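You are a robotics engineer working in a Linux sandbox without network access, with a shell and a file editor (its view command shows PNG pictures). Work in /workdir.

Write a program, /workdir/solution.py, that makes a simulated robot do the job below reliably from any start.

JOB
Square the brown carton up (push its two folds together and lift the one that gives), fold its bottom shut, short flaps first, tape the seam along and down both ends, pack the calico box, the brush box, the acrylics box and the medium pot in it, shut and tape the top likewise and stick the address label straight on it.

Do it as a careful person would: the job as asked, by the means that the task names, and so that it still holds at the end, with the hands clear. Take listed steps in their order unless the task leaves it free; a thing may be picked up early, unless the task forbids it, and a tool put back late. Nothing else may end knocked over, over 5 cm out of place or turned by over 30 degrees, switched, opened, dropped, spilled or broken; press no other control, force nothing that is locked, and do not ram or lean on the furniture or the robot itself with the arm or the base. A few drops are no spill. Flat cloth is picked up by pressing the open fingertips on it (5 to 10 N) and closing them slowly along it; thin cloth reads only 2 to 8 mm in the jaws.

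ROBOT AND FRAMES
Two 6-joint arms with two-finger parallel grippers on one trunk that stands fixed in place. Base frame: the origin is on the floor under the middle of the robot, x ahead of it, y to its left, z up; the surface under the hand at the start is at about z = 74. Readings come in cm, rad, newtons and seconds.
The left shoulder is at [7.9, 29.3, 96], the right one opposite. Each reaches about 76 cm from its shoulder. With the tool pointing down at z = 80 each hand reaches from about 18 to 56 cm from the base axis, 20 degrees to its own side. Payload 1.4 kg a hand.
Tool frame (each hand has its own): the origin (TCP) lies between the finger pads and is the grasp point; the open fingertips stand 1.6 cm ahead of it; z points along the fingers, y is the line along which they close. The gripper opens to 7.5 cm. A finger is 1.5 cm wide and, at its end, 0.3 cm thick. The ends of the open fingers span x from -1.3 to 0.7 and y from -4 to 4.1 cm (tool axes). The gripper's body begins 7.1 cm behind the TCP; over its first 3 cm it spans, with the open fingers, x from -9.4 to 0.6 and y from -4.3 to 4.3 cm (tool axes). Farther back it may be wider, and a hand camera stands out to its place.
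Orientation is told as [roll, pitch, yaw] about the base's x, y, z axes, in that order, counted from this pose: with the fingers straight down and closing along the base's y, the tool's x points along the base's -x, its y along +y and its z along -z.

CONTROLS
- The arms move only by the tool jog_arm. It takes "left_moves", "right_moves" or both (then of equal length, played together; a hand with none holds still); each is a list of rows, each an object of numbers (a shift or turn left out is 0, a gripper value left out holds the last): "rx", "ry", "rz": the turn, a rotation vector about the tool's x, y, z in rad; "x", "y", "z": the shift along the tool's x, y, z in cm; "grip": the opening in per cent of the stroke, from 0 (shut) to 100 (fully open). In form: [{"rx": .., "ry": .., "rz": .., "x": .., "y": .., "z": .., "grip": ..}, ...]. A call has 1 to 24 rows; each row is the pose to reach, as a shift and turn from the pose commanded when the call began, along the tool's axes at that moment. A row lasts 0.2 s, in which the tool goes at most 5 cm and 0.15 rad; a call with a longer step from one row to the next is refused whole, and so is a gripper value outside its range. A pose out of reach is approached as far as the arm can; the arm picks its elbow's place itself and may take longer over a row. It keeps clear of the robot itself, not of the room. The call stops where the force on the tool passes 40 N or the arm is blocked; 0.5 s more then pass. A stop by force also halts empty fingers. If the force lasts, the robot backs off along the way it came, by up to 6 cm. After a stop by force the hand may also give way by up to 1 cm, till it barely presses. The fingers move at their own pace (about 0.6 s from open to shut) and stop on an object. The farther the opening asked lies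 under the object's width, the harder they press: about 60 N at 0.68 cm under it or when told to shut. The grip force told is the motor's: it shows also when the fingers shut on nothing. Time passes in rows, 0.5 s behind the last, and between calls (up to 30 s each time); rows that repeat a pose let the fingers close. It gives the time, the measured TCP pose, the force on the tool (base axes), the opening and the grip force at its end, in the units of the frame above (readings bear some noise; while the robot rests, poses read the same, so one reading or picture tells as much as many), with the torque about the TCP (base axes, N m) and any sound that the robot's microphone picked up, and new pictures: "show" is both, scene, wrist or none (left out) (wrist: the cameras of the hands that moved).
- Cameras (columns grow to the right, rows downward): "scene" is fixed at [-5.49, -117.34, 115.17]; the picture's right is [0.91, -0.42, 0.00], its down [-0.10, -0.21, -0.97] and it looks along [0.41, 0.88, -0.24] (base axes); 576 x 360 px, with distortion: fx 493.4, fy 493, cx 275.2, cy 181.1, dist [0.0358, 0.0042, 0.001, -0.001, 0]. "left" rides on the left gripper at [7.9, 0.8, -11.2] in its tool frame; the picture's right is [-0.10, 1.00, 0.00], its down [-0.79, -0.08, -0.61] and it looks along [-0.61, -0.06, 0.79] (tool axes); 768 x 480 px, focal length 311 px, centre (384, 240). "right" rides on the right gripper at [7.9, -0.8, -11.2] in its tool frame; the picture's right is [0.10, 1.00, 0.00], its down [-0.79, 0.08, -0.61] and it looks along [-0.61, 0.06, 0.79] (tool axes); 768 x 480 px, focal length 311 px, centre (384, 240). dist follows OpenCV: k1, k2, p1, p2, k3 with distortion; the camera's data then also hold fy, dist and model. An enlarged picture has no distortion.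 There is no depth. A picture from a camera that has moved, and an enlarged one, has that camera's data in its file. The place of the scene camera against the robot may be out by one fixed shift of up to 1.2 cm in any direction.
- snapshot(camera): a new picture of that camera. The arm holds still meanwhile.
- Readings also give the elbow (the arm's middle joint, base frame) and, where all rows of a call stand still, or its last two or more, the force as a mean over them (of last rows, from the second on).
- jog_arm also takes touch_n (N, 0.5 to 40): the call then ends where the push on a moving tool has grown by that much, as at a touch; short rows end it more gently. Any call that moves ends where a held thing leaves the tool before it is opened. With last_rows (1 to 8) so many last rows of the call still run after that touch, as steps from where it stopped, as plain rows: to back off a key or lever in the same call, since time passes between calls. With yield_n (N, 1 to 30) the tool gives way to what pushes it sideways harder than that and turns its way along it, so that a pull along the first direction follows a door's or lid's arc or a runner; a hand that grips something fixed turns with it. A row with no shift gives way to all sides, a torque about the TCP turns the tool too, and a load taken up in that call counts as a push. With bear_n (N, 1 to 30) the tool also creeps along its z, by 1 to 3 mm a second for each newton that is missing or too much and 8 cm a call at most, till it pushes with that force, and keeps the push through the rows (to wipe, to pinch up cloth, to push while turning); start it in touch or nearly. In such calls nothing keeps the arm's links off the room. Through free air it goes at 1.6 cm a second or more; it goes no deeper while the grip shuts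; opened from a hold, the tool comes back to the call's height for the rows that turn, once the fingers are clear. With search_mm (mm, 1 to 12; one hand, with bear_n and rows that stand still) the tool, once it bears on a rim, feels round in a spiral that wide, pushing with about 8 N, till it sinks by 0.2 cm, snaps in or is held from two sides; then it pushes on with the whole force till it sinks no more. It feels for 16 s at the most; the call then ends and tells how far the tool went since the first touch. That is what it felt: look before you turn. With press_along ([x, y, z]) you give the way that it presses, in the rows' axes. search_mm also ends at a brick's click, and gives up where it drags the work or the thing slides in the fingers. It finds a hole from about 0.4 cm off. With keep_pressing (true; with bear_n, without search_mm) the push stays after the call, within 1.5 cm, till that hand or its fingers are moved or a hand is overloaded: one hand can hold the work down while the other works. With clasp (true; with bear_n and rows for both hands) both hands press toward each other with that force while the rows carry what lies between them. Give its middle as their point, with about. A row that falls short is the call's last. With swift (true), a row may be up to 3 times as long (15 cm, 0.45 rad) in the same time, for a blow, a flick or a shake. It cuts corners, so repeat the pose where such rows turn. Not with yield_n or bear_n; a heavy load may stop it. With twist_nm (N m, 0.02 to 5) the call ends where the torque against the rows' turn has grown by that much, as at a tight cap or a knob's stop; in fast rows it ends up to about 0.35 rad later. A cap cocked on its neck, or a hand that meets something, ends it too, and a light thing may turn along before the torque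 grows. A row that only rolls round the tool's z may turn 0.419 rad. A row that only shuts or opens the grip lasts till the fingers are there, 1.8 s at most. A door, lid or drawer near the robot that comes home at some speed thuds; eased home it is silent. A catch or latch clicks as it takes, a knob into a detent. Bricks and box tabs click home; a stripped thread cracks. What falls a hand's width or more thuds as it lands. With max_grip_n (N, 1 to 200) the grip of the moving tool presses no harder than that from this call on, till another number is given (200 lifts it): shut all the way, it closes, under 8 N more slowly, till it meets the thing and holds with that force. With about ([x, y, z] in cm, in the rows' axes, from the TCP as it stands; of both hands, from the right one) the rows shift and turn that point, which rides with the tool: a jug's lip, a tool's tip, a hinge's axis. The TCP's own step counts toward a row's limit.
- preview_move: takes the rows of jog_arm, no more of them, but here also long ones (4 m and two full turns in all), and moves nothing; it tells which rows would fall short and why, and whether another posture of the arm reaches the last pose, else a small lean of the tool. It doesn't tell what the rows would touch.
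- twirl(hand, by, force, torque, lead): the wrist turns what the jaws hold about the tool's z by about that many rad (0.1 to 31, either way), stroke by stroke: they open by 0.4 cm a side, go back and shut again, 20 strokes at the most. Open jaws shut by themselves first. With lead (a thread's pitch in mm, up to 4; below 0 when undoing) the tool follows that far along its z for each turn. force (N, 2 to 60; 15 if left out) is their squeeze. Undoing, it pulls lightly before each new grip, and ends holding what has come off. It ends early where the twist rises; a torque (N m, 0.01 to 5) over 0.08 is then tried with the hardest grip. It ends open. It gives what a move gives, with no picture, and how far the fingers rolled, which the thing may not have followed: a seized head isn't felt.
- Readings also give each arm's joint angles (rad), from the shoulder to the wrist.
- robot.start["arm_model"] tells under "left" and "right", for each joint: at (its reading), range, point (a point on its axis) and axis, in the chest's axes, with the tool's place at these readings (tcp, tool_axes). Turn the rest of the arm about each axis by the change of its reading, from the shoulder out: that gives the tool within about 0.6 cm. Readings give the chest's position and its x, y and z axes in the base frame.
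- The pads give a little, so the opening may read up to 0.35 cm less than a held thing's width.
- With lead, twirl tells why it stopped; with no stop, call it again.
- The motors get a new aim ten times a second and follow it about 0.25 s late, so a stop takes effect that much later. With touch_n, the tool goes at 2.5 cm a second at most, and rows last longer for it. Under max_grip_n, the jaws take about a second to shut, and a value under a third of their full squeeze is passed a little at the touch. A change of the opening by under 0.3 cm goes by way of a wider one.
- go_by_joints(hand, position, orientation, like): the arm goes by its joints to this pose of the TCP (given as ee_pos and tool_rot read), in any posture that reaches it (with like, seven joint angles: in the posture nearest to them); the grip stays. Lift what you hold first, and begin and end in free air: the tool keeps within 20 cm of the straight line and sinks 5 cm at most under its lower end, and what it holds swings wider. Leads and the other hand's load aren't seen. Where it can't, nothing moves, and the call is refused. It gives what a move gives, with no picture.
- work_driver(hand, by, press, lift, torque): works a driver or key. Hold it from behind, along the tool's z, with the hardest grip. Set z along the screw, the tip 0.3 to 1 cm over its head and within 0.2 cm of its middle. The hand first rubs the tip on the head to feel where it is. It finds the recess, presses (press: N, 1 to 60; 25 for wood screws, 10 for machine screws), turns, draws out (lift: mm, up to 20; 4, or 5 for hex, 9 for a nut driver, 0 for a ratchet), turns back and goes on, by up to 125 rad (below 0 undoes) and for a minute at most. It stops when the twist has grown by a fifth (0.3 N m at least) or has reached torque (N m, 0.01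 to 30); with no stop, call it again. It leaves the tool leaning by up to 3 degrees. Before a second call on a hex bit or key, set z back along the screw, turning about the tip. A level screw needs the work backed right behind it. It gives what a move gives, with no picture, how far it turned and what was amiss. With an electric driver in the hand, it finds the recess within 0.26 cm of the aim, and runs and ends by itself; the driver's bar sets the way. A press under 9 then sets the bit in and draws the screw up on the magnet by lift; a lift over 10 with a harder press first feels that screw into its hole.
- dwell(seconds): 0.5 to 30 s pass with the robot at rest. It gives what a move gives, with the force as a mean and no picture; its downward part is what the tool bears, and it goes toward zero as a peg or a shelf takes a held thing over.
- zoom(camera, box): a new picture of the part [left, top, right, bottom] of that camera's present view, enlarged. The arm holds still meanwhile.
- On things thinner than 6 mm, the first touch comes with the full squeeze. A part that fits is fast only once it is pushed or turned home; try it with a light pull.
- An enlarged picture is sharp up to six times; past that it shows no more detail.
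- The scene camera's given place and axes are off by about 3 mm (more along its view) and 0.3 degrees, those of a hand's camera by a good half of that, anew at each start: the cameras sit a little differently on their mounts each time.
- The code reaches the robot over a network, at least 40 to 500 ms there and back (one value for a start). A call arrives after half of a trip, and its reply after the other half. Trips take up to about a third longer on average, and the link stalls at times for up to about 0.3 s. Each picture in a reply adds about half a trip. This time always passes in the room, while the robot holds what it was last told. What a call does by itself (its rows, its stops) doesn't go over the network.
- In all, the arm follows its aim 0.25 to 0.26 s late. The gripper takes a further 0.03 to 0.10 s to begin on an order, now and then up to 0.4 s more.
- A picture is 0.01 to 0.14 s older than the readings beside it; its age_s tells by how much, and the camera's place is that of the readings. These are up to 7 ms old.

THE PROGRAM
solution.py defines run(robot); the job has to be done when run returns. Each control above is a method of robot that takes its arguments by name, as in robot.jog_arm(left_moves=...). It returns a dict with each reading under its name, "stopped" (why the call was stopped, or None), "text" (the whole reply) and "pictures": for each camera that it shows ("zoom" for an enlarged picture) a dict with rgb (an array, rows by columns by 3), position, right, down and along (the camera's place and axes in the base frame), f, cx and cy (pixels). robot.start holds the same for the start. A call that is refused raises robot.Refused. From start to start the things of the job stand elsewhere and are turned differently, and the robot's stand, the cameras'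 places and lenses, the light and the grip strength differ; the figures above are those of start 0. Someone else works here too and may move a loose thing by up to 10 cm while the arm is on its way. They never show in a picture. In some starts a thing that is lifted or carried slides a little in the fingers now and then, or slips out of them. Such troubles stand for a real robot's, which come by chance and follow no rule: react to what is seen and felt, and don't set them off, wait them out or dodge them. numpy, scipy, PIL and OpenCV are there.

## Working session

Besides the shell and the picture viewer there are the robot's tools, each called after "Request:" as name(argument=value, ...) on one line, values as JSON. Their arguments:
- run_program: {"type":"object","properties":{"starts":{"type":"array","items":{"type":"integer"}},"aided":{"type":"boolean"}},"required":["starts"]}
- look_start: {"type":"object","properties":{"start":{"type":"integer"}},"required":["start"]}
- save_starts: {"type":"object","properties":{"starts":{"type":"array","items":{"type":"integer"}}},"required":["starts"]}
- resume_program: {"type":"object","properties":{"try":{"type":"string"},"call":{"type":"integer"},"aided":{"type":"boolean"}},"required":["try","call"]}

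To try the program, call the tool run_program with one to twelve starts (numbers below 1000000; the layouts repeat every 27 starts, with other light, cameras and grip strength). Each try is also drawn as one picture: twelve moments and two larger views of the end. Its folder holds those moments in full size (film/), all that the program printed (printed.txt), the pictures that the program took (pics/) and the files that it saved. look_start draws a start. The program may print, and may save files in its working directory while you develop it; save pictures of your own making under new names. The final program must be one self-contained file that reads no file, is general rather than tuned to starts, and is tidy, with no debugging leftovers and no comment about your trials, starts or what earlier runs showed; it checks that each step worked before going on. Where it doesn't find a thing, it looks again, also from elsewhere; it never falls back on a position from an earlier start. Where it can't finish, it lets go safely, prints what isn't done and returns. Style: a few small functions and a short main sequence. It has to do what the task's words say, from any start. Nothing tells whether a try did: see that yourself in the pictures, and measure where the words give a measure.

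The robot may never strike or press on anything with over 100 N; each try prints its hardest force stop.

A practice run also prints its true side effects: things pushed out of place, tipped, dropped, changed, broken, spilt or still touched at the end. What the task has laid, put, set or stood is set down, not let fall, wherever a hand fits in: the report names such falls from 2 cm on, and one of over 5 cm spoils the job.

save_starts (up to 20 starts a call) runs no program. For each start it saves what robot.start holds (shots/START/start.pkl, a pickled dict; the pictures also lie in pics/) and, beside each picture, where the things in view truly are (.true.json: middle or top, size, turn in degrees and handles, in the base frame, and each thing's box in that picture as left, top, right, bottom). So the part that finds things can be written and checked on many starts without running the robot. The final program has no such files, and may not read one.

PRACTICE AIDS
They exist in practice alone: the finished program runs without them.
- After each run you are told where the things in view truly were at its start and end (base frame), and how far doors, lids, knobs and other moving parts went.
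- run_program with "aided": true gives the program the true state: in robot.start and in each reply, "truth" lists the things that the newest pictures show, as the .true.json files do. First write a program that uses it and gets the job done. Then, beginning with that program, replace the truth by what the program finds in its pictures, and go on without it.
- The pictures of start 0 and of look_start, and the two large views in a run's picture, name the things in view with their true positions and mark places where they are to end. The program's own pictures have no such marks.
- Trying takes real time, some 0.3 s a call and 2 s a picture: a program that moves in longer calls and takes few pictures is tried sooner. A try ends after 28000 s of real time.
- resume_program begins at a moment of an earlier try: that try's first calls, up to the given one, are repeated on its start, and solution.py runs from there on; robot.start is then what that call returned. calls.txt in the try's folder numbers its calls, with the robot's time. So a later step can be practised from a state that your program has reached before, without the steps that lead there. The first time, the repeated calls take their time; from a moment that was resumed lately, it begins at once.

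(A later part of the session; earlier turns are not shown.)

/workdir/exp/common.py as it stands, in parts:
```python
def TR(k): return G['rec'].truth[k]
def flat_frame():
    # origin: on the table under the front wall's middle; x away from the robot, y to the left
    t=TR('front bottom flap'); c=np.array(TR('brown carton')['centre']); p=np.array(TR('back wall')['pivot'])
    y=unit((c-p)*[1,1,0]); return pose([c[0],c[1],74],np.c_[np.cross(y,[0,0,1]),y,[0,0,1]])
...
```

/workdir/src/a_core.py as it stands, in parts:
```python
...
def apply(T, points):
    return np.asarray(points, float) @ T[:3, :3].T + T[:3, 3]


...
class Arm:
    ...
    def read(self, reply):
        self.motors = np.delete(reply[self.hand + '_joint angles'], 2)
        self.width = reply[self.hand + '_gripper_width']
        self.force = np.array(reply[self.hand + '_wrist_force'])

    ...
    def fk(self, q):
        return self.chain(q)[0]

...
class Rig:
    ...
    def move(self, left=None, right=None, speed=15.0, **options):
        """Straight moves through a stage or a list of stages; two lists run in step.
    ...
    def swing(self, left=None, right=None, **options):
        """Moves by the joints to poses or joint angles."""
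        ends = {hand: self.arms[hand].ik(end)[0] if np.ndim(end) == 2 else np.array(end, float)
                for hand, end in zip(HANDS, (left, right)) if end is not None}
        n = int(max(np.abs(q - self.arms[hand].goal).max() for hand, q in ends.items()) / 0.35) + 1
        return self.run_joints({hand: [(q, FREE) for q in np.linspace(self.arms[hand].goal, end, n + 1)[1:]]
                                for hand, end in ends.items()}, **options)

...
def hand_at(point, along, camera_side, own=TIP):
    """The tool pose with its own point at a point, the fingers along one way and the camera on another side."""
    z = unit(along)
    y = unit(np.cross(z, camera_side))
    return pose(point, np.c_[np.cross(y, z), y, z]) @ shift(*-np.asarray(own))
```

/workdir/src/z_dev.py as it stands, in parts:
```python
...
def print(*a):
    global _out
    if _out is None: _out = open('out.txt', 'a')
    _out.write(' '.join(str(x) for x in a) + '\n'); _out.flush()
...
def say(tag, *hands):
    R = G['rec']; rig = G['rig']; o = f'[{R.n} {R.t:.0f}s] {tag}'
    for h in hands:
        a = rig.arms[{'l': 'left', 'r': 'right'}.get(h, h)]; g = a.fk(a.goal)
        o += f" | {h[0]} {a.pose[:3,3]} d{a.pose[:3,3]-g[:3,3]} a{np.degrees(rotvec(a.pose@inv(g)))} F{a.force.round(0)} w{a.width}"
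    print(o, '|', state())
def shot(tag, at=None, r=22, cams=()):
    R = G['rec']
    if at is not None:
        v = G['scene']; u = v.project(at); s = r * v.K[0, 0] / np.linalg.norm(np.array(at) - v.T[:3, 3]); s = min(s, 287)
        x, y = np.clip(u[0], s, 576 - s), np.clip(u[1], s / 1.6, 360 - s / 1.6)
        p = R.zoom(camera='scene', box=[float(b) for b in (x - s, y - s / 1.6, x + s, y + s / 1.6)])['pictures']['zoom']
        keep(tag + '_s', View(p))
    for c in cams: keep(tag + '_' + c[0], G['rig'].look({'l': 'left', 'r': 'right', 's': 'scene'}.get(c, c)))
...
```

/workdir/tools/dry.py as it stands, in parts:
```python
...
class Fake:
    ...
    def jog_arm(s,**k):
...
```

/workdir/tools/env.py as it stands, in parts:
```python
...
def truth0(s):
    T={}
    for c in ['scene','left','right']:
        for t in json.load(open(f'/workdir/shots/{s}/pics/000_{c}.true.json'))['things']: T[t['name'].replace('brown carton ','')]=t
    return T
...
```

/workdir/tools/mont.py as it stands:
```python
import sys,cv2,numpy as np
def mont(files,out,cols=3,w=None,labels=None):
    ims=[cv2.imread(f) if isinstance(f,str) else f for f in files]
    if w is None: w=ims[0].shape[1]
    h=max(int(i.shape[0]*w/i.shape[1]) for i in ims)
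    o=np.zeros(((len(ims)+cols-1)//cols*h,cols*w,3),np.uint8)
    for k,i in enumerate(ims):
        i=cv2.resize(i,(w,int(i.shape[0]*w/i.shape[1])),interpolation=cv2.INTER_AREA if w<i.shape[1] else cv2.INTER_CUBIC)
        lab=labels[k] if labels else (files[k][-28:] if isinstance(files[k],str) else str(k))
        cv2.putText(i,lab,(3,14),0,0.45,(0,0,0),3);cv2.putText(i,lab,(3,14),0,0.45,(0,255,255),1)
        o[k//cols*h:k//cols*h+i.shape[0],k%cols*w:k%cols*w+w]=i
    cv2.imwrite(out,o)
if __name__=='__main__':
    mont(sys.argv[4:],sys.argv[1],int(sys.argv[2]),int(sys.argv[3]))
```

```bash
cd /workdir && cat tools/lay.py | head -40; python3 - <<'E'
exec(open('tools/env.py').read())
for s in range(27):
    T=truth0(s)
    if s+27<40: T={**truth0(s+27),**T}
    f=lambda k:(f"{T[k]['centre'][0]:3.0f},{T[k]['centre'][1]:3.0f},{T[k]['yaw']:4.0f}" if k in T else '      -     ')
    print(f'{s:2d}',' |'.join(f(k) for k in('brown carton','calico box','brush box','acrylics box','medium pot','address label','red tape gun')))
E
```

```text
exec(open('/workdir/tools/env.py').read())
ims=[];S=2.3
P=lambda p:(np.c_[(45-np.array(p)[...,1].ravel())*S,(85-np.array(p)[...,0].ravel())*S]).astype(np.int32)
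for s in range(27):
    T=truth0(s); im=np.full((int(85*S),int(125*S),3),255,np.uint8)
    for y in(30,-30):
        for r in(2,49,66): cv2.circle(im,tuple(P([6,y])[0].tolist()),int(r*S),(200,200,255),1)
    for k,c in(('calico box',(0,200,200)),('brush box',(0,0,200)),('acrylics box',(200,0,0)),('medium pot',(0,160,0)),('label feeder',(0,0,0)),('address label',(200,0,200)),('red tape gun',(0,100,255)),('brown carton',(30,90,140))):
        if k not in T: continue
        t=T[k];a,b=np.array(t['size'][:2])/2;F=shift(*t['centre'])@turn('z',t['yaw'])
        q=[[-a,-b,0],[a,-b,0],[a,b,0],[-a,b,0]]
        if k=='brown carton': cv2.polylines(im,[P(apply(F,q))],True,c,1); q=[[-11,-12.3,0],[25.6,-12.3,0],[25.6,12.3,0],[-11,12.3,0]]
        cv2.polylines(im,[P(apply(F,q))],True,c,1)
    ims.append(im)
    g=T.get('red tape gun'); c=T.get('brown carton'); l=T.get('address label')
    print(s,c and (c['centre'][:2],c['yaw']),g and (g['handles'][0][:2],g['yaw'],round(np.hypot(g['handles'][0][0]-6,g['handles'][0][1]+30))), l and (l['centre'][:2],l['yaw']))
mont(ims,'tmp/a.png',6)
 0  52,-16, -97 | 41,  2,  14 | 43, 11,  22 | 30, 20, 176 | 58, 25, -75 | 62, 11, -99 |      -     
 1  52,-16, -78 | 35, -2,  29 | 35,  5,  13 | 27, 20,-138 | 39, 26,-125 | 46, 16, -57 |      -     
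 2  47, -5, -77 | 37, 11,  12 | 34, 17,  14 | 24, 24,-137 | 39, 32, 147 | 48, 24, -55 |      -     
 3       -      | 37,  0,  16 | 35, 10,   3 | 31, 26, 119 | 45, 18,-107 | 56, 14, -74 |      -     
 4  52,-22, -84 | 43, -5,  13 | 41,  4,  34 | 39, 20,  48 | 54, 12, -47 | 61,  3, -57 |      -     
 5  48,-15, -98 | 39,  3,  17 | 35, 10,  32 | 24, 16, 147 | 44, 20,  64 | 55, 11, -77 |      -     
 6  54,-20, -84 | 46, -3,  11 | 45,  2,   8 | 37, 19,  53 | 42, 13, -42 | 58, 16, -54 |      -     
 7  51,-23, -79 | 44, -3,  31 | 35,  4,  37 | 34, 23,-121 | 55, 21,-112 | 60,  8, -77 |      -     
 8  50,-14, -93 | 34,  3,  13 | 33,  8,  10 | 43, 20,-145 | 31, 24, 175 | 56, 13, -82 |      -     
 9  54,-19, -81 | 46,  1,  11 | 38,  6,  41 | 32, 23, 101 | 52, 18,  67 | 60, 13,-102 |      -     
10  50,-22, -78 | 44, -5,   3 | 44,  0,  13 | 33,  8,   5 | 53, 14,  61 | 60,  5, -70 |      -     
11  51,-22, -79 | 44,  0,   7 | 36, -5,  -5 | 31, 10,  40 | 30, 21,-139 | 52, 12, -50 |      -     
12  48, -5, -74 | 40, 11,  16 | 38, 18,  16 | 29, 26, -21 | 38, 33,  59 | 56, 22, -74 |      -     
13  50,-22, -78 | 43, -2,  30 | 39,  5,  29 | 28, 14,   6 | 36, 23,-129 | 59,  9, -65 |      -     
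14  50,-10, -69 | 34,  2,  24 | 38,  8,  28 | 31, 20,  64 | 40, 27,  97 | 54, 16, -94 |      -     
15  48, -7, -78 | 37, 11,   3 | 37, 20,  37 | 28, 30,   1 | 51, 34,-124 | 58, 22, -77 |      -     
16  48,-12, -74 | 40,  4,  20 | 39, 26, -47 | 34, 16,  18 | 27, 27, 160 | 53, 23, -71 |      -     
17  55,-19,-100 | 44, -1,  20 | 48, 18,-136 | 33, 18, 159 | 43, 28,  -4 | 55, 10, -60 |      -     
18  52,-12, -82 | 41,  8,  15 | 40, 13,  18 | 36, 30,  10 | 51, 30,-145 | 60, 24, -57 |      -     
19  36,-21,-131 | 47, -3, -16 | 44,  5, -22 | 46, 23,  96 | 58,  8,-144 | 66, -3,-140 |      -     
20       -      | 44, -7,  16 | 42,  0,  16 | 36,  6,  16 | 44, 18, -92 | 60,  4, -74 |      -     
21  56,-26,-101 | 48, -4,  14 | 39, -1,  51 | 40, 20, 151 | 49, 13, 107 | 58,  7, -76 |      -     
22  48,-12, -74 | 40,  4,  16 | 38, 11,  16 | 28, 18,-150 | 47, 28,  43 | 56, 15, -74 |      -     
23  45,-17, -91 | 35,  2,  21 | 34,  6,  20 | 28, 25,-142 | 41, 21, 159 | 52, 16, -72 |      -     
24  54,-16, -85 | 40, -1,  12 | 40,  4,   8 | 44, 22,  93 | 28, 12,-133 | 55, 11, -97 |      -     
25  49,-13, -87 | 37,  0,  16 | 37,  6,  11 | 28, 18,-111 | 46, 26,  19 | 53, 14, -98 |      -     
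26  48,-17, -54 | 39, -1,  17 | 39,  5,  21 | 33, 15,-136 | 46, 24, 169 | 55, 10, -59 |      -     
```

```bash
cd /workdir; for r in 009 010 011 012 013; do echo "# $r"; grep -v checkpoint runs/${r}_*/out.txt | sed 's/d\[[^]]*\] a\[[^]]*\]//g; s/ B l.*//' | cut -c1-170 | tail -9; done
```

```text
# 009
[29 42s] back | l [45.5 -0.7 77.5]  F[-3.  1. 12.] w0.0 | r [ 53.4 -34.3  80.2]  F[-2.  0. -0.] w0.0 | C[47.4, -10.3, 74.2] y-76 t0 W 2 178 2
[30 46s] 90 | l [45.6 -0.6 77.4]  F[-3.  2. 12.] w0.0 | r [ 50.1 -23.9  87.3]  F[ 2. -0. -1.] w0.0 | C[47.4, -10.3, 74.2] y-76 t0 W 2 178 2
[31 46s]  | C[47.4, -10.3, 74.2] y-76 t0 W 2 178 2
[32 50s] back | l [45.7 -0.6 77.4]  F[-1.  1. 11.] w0.0 | r [ 53.4 -34.2  80.3]  F[-2.  2.  0.] w0.0 | C[47.4, -10.3, 74.2] y-76 t0 W 2 178 2
[33 54s] 110 | l [45.8 -0.6 77.4]  F[-1.  1. 11.] w0.0 | r [ 48.9 -19.8  86.7]  F[ 3. -1.  0.] w0.0 | C[47.4, -10.3, 74.2] y-76 t0 W 2 178 2
[34 54s]  | C[47.4, -10.3, 74.2] y-76 t0 W 2 178 2
[35 60s] back | l [45.9 -0.6 77.4]  F[-1.  2. 11.] w0.0 | r [ 53.4 -34.2  80.3]  F[-3.  1.  1.] w0.0 | C[47.4, -10.3, 74.2] y-76 t0 W 2 178 2
[36 60s]  | C[47.4, -10.3, 74.2] y-76 t0 W 2 178 2
end 36 calls 60 s real 30 cpu 1
# 010
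[30 46s] 90 | l [43.6  1.8 75.9]  F[-1.  5.  9.] w0.0 | r [ 56.4 -30.   91.1]  F[  6. -13.   6.] w0.0 | C[48.4, -8.1, 79.0] y-68 t25 W 2 178 2
[31 46s]  | C[48.4, -8.1, 78.9] y-68 t25 W 2 178 2
[32 50s] back | l [43.7  1.8 75.9]  F[-0.  3.  2.] w0.0 | r [ 53.7 -35.3  79.9]  F[-2. -1.  0.] w0.0 | C[47.6, -9.5, 75.6] y-75 t7 W 2 178 2
   [34] !! stopped in row 19 (right hand): the arm was blocked (hand on something outside); the commanded pose is now the measured one
[34 56s] 110 | l [44.   2.  75.9]  F[-1.  2.  4.] w0.0 | r [ 58.2 -27.7  93.8]  F[ 1. -2.  0.] w0.0 | C[49.2, -7.3, 79.9] y-64 t30 W 2 178 2
[35 56s]  | C[49.2, -7.3, 79.9] y-64 t30 W 2 178 2
[37 64s] back | l [43.7  3.2 75.6]  F[-0.  3.  1.] w0.0 | r [ 53.3 -33.7  79.5]  F[-2. -1. -0.] w0.0 | C[47.4, -8.3, 75.4] y-76 t6 W 2 178 2
[38 64s]  | C[47.4, -8.3, 75.4] y-76 t6 W 2 178 2
end 38 calls 64 s real 53 cpu 1
# 011
[25 38s] push20 | l [42.4 -1.1 75.9]  F[-4. 10. 20.] w0.0 | r [ 52.5 -36.5  75.6]  F[  6. -18.   1.] w0.0 | C[47.7, -11.3, 74.2] y-75 t0 W 2 178 2
[26 40s] lift | l [42.5 -1.1 75.9]  F[-6. 11. 20.] w0.0 | r [ 52.3 -36.3  78. ]  F[  4. -18.   0.] w0.0 | C[47.7, -11.3, 74.9] y-75 t4 W 2 178 2
[27 40s]  | C[47.7, -11.3, 74.9] y-75 t4 W 2 178 2
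   [28] !! stopped in row 6 (right hand): the arm was blocked (hand on something outside); the commanded pose is now the measured one
[28 43s] push26 | l [42.4 -1.4 76. ]  F[-2.  1.  2.] w0.0 | r [ 52.2 -36.6  75.5]  F[ 1. -3. -0.] w0.0 | C[47.7, -11.3, 74.2] y-75 t0 W 2 178 2
[29 45s] lift | l [42.5 -1.2 76.1]  F[-0.  1.  1.] w0.0 | r [ 52.7 -36.2  77.6]  F[-1. -0. -2.] w0.0 | C[47.7, -11.3, 74.2] y-75 t0 W 2 178 2
[30 45s]  | C[47.7, -11.3, 74.2] y-75 t0 W 2 178 2
[32 45s]  | C[47.7, -11.3, 74.2] y-75 t0 W 2 178 2
end 32 calls 45 s real 23 cpu 1
# 012
[18 29s] touch | l [41.8 -2.6 76.4]  F[-0.  2. 20.] w0.0 | r [ 35.9 -18.   77.6]  F[-3. -4. 11.] w7.46 | C[48.0, -12.2, 74.2] y-74 t0 W 2 178 2
-0.44065981195878123
[20 31s] edge | l [41.9 -2.5 76.4]  F[-1.  3. 18.] w0.0 | r [ 38.6 -17.5  78. ]  F[-3. -3.  5.] w7.49 | C[48.0, -12.2, 74.2] y-74 t0 W 2 178 2
[22 33s] in | l [42.2 -2.1 76.4]  F[-0.  5. 20.] w0.0 | r [ 39.9 -17.4  77.9]  F[-9. -9. 14.] w7.49 | C[48.8, -11.5, 74.2] y-70 t0 W 2 178 2
[25 35s] in2 | l [42.4 -1.8 76.4]  F[ 0.  4. 21.] w0.0 | r [ 43.1 -16.7  77.9]  F[-8. -7. 11.] w7.49 | C[50.3, -10.0, 74.2] y-62 t0 W 2 178 2
[27 35s]  | C[50.3, -10.0, 74.2] y-62 t0 W 2 178 2
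[28 38s] out | l [42.4 -1.8 76.5]  F[-1.  4. 18.] w0.0 | r [ 35.1 -18.   78.2]  F[ 1.  1. -2.] w7.49 | C[50.3, -10.0, 74.2] y-62 t0 W 2 178 2?
[29 38s]  | C[50.3, -10.0, 74.2] y-62 t0 W 2 178 2?
end 29 calls 38 s real 16 cpu 1
# 013
[17 27s] low | l [ 32.9 -13.2  76.1]  F[-2.  2.  8.] w0.0 | r [ 52.7 -40.5  75.2]  F[-1. -2.  3.] w0.0 | C[47.9, -12.0, 74.2] y-74 t0 W 2 178 2
[-14.59, 2.06, 0.8] [-2.14, -27.9, 0.29]
[18 29s] shave | l [ 35.7 -12.3  76.9]  F[-2.  3.  0.] w0.0 | C[48.5, -12.1, 74.2] y-75 t0 W 2 178 2
[-11.65, 2.15, 1.56]
[21 32s] pin | l [ 36.  -12.5  76.4]  F[-2.  1.  9.] w0.0 | C[48.5, -12.1, 74.2] y-75 t0? W 2 178 2
[-11.48, 1.86, 1.12]
[23 34s] push | l [ 36.  -12.5  76.3]  F[-2.  2. 10.] w0.0 | r [ 52.5 -39.1  75.2]  F[ 1. -6.  0.] w0.0 | C[48.5, -12.1, 74.2] y-75 t0? W 2 178 2
[25 37s] 25 | l [ 35.8 -12.4  76.1]  F[-2.  2. 11.] w0.0 | r [ 51.8 -35.7  79.9]  F[ 2. -1. -0.] w0.0 | C[48.5, -12.1, 74.2] y-75 t0? W 2 178 2
end 28 calls 37 s real 14 cpu 1
```

```bash
cd /workdir && sed -n '/^def experiment/,$p' runs/011_start22/solution.py; ls runs/011_start22/v/*.jpg runs/014_start22/v/*.jpg runs/015_start22/v/*.jpg; python3 tools/mont.py tmp/a.png 2 768 $(ls runs/011_start22/v/*.jpg | head -4)
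```

```text
def experiment(rig,S):
    F=flat_frame(); S['F']=F; at=apply(F,[0,-5,8]); Y=F[:3,1]; Z=F[:3,2]
    L=lambda y,z,t=0.: F@hand_at([-1,y,z],[0.25,-t,-1],[-1,0,0])
    R=lambda y,z,t=-0.1: F@hand_at([-1,y,z],[0.4,t,-1],[-1,0,0])
    rig.swing(L(12,8),R(-28,8),grips=dict(left=0,right=0),hold=3); say('above','l','r')
    rig.move(L(12,0.3),R(-28,0.7),speed=6); say('low','l','r')
    rig.left.push=-15*Z
    rig.move(L(12,0.3),R(-25.5,0.7),speed=3); say('touch','l','r')
    for f in (8,14,20,26):
        rig.left.push=-15*Z-0.5*f*Y; rig.right.push=f*Y
        rig.move(L(12,0.3),R(-25.5,0.7),speed=3); say(f'push{f}','l','r')
        rig.move(right=R(-25.4,2.7),speed=3,hold=3); say(f'lift','l','r'); shot(f'p{f}',cams='r'); say('')
        if TR('back wall')['now']<175: break
    checkpoint('gave',S)
    shot('end',at,28,'l'); say('')
RESUME='/workdir/runs/008_start22/ck_cal.pkl'
runs/011_start22/v/021_p8_r.jpg
runs/011_start22/v/024_p14_r.jpg
runs/011_start22/v/027_p20_r.jpg
runs/011_start22/v/030_p26_r.jpg
runs/011_start22/v/031_end_s.jpg
runs/011_start22/v/032_end_l.jpg
runs/014_start22/v/021_pin_l.jpg
runs/014_start22/v/023_push_r.jpg
runs/014_start22/v/025_25_s.jpg
runs/014_start22/v/026_25_l.jpg
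runs/014_start22/v/027_25_r.jpg
runs/015_start22/v/025_push_r.jpg
runs/015_start22/v/027_15_l.jpg
runs/015_start22/v/028_15_r.jpg
runs/015_start22/v/030_25_l.jpg
runs/015_start22/v/031_25_r.jpg
```

View /workdir/tmp/a.png

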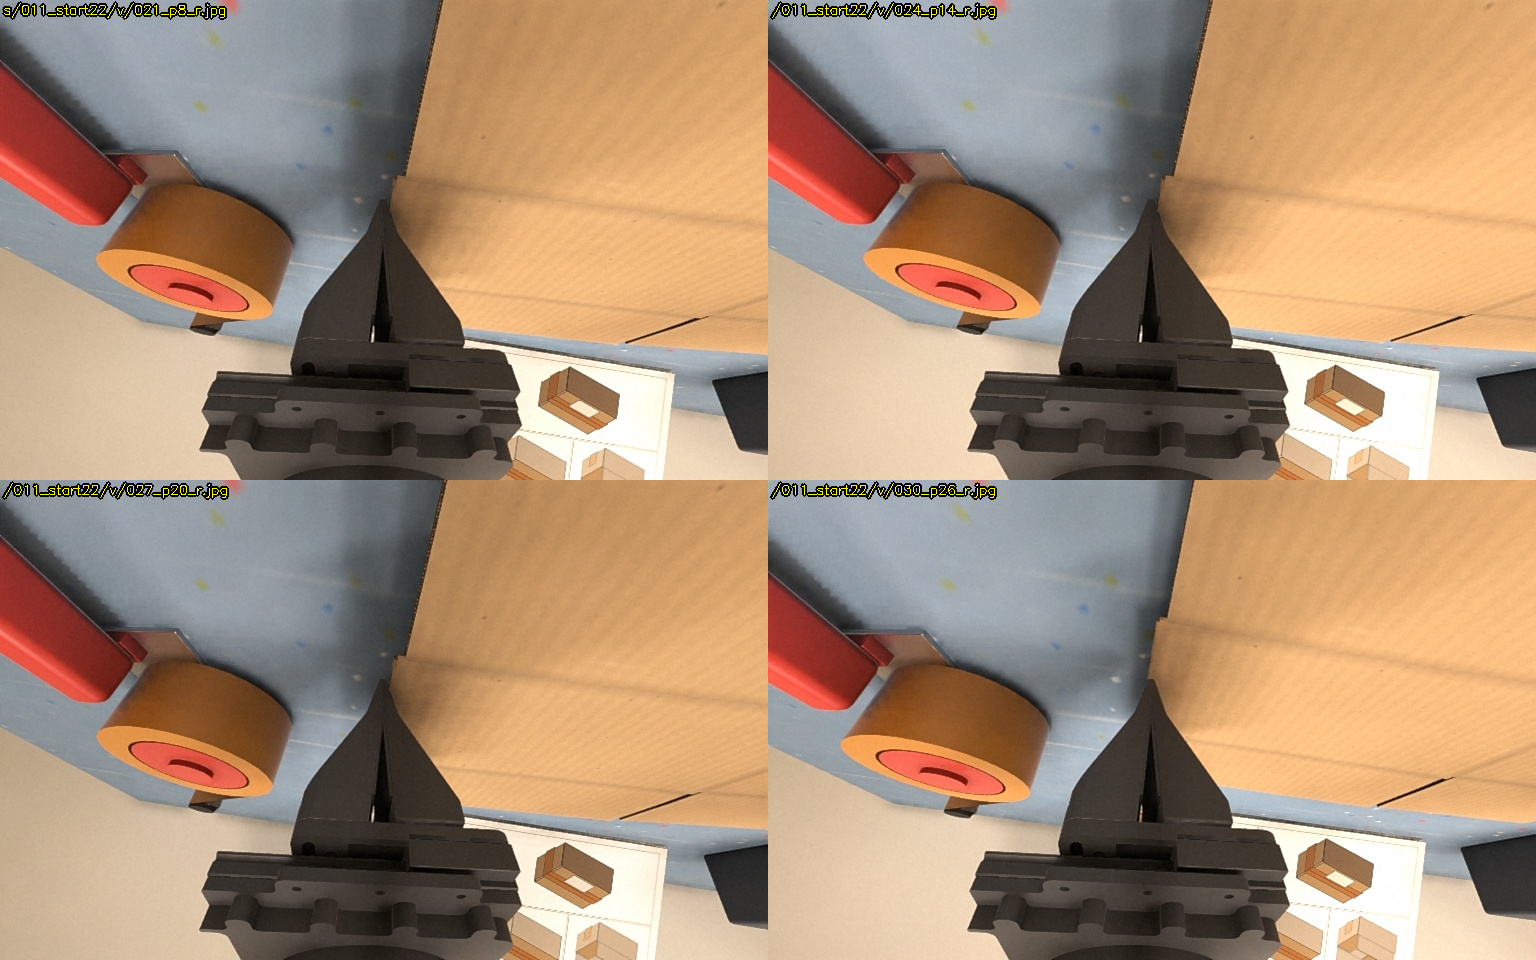

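```bash
cd /workdir
cat > exp/e39.py <<'E'
def experiment(rig,S):
    F=flat_frame(); at=apply(F,[0,-5,8]); Y=F[:3,1]; Z=F[:3,2]; A,B=rig.left,rig.right
    L=lambda y,z,t=0.35: F@hand_at([-1,y,z],[0.25,-t,-1],[-1,0,0])
    R=lambda y,z,t=-0.15: F@hand_at([-1,y,z],[0.4,t,-1],[-1,0,0])
    rig.swing(L(12,8),R(-28,8),grips=dict(left=0,right=0),hold=3)
    rig.move(L(12,0.3),R(-28,0.5),speed=6)
    rig.move((L(12,0.3),-15*Z),R(-26.3,0.5),speed=3); say('touch','l','r')
    rig.move((L(12,0.3),-15*Z-12*Y),(R(-26.3,0.5),12*Y),speed=3); say('12','l','r')
    for dz in (0,2,3,4,4):
        T=B.fk(B.sent); d=T[:3,:3].T@(Z*dz); n=10
        r=rig.robot.jog_arm(right_moves=[dict(x=float(d[0]*k/n),y=float(d[1]*k/n),z=float(d[2]*k/n)) for k in range(1,n+1)],bear_n=28,press_along=[float(v) for v in T[:3,:3].T@Y])
        A.read(r); B.read(r); say(f'bear{dz}','l','r'); shot('b',at,28); print(TR('left wall')['now'],TR('brown carton')['tilt'])
        if TR('left wall')['now']>10: break
E
./mk exp/e39.py runs/008_start22/ck_cal.pkl nodry
```

```text
05:24:21
```

Request:
resume_program(try="008_start22", call=15, aided=true)

```text
start 22: the program ran to its end; ended at 37 s after 8 calls; force stops 0; side effects: kit carton is still touched; kit carton back is still touched; kit carton left is still touched; picture: runs/055_start22/film.png
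truly, at the start (base frame, cm): brown carton middle [47.9, -12.0, 74.2], turned -74.0 degrees; calico box middle [40.2, 4.0, 75.8], turned 16.0 degrees; brown carton inside top [43.8, -13.2, 81.8], turned -74.0 degrees; brush box middle [38.2, 10.7, 75.0], turned 16.0 degrees; acrylics box middle [27.9, 18.3, 75.7], turned -150.0 degrees; medium pot middle [46.8, 27.6, 75.9], turned 43.0 degrees; address label middle [56.1, 14.8, 81.5], turned -74.0 degrees; brown carton left bottom flap middle [39.0, -10.9, 74.8], turned to 0.0 degrees (shut 90.0, open 0.0); brown carton front bottom flap middle [39.6, -14.4, 74.2], turned to 0.0 degrees (shut 90.0, open 0.0); brown carton left wall middle [46.9, -8.7, 74.8], turned to 2.0 degrees (shut 90.0, open 0.0); brown carton back bottom flap middle [43.7, -28.8, 75.1], turned to 0.0 degrees (shut 90.0, open 0.0); label feeder middle [59.8, 15.8, 77.7], turned -74.0 degrees; brown carton left top flap middle [54.8, -6.4, 74.8], turned to 0.0 degrees (shut 90.0, open 0.0); brown carton right bottom flap middle [45.1, -32.1, 74.4], turned to -0.0 degrees (shut 90.0, open 0.0); brown carton back wall middle [52.0, -26.4, 75.1], turned to 178.0 degrees (shut 90.0, open 0.0); brown carton front top flap middle [56.2, -9.7, 74.2], turned to 0.0 degrees (shut 90.0, open 0.0)
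truly, at the end (base frame, cm): brown carton middle [48.2, -10.6, 74.2], turned -72.0 degrees; calico box middle [40.2, 4.0, 75.8], turned 16.0 degrees; brown carton inside top [44.2, -12.0, 81.9], turned -72.0 degrees; brush box middle [38.2, 10.7, 75.0], turned 16.0 degrees; acrylics box middle [27.9, 18.3, 75.7], turned -150.0 degrees; medium pot middle [46.8, 27.6, 75.9], turned 43.0 degrees; address label middle [56.1, 14.8, 81.5], turned -74.0 degrees; brown carton left wall middle [46.9, -6.8, 77.2], turned to 20.4 degrees (shut 90.0, open 0.0); brown carton right wall middle [53.9, -27.8, 76.8], turned to 20.4 degrees (shut 90.0, open 0.0); brown carton left bottom flap middle [39.1, -9.4, 77.2], turned to 0.0 degrees (shut 90.0, open 0.0); brown carton right bottom flap middle [46.0, -30.4, 76.8], turned to -0.0 degrees (shut 90.0, open 0.0); brown carton back wall middle [52.6, -24.0, 79.8], turned to 159.6 degrees (shut 90.0, open 0.0); brown carton back bottom flap middle [44.4, -26.7, 79.8], turned to 0.0 degrees (shut 90.0, open 0.0); brown carton left top flap middle [54.7, -4.2, 77.2], turned to 0.0 degrees (shut 90.0, open 0.0); brown carton right top flap middle [61.7, -25.2, 76.8], turned to -0.0 degrees (shut 90.0, open 0.0); brown carton front bottom flap middle [40.0, -13.3, 74.2], turned to 0.0 degrees (shut 90.0, open 0.0)
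truly, parts that move: brown carton left bottom flap turns from 90 (shut) to 0 (open) degrees: 0 at the start, 0 to 0 on the way, 0 at the end; brown carton front bottom flap turns from 90 (shut) to 0 (open) degrees: 0 at the start, 0 to 0 on the way, 0 at the end; brown carton left wall turns from 90 (shut) to 0 (open) degrees: 2 at the start, 2 to 20.4 on the way, 20.4 at the end; brown carton back bottom flap turns from 90 (shut) to 0 (open) degrees: 0 at the start, 0 to 0 on the way, 0 at the end; brown carton left top flap turns from 90 (shut) to 0 (open) degrees: 0 at the start, 0 to 0 on the way, 0 at the end; brown carton right bottom flap turns from 90 (shut) to 0 (open) degrees: -0 at the start, -0 to -0 on the way, -0 at the end; brown carton back wall turns from 90 (shut) to 0 (open) degrees: 178 at the start, 159.6 to 178 on the way, 159.6 at the end; brown carton front top flap turns from 90 (shut) to 0 (open) degrees: 0 at the start, 0 to 0 on the way, 0 at the end
```

```bash
cd /workdir && ./show 3 512 | sed 's/d\[[^]]*\] a\[[^]]*\]//g; s/ B l.*//'
```

```text
05:25:09
## runs/055_start22
[18 30s] touch | l [42.2 -0.5 75.7]  F[-1.  2. 20.] w0.0 | r [ 53.2 -38.1  75.6]  F[ 2. -1. -1.] w0.0 | C[47.9, -12.0, 74.2] y-74 t0 W 2 178 2
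[19 32s] 12 | l [42.2 -0.5 75.8]  F[-6. 14. 14.] w0.0 | r [ 52.9 -36.5  75.4]  F[  4. -12.   0.] w0.0 | C[47.7, -11.0, 74.2] y-74 t0 W 2 178 2
[20 34s] bear0 | l [42.2 -0.5 75.7]  F[-5. 15. 15.] w0.0 | r [ 52.8 -35.6  75.9]  F[  7. -21.   0.] w0.0 | C[47.7, -11.0, 74.2] y-75 t0 W 4 176 4
3.9 0
[22 37s] bear2 | l [42.2 -0.4 75.7]  F[-6. 14. 14.] w0.0 | r [ 54.2 -33.5  80. ]  F[  7. -24.   6.] w0.0 | C[48.1, -10.6, 74.2] y-72 t0 W 20 160 20
20.3 0
end 23 calls 37 s real 18 cpu 1
```

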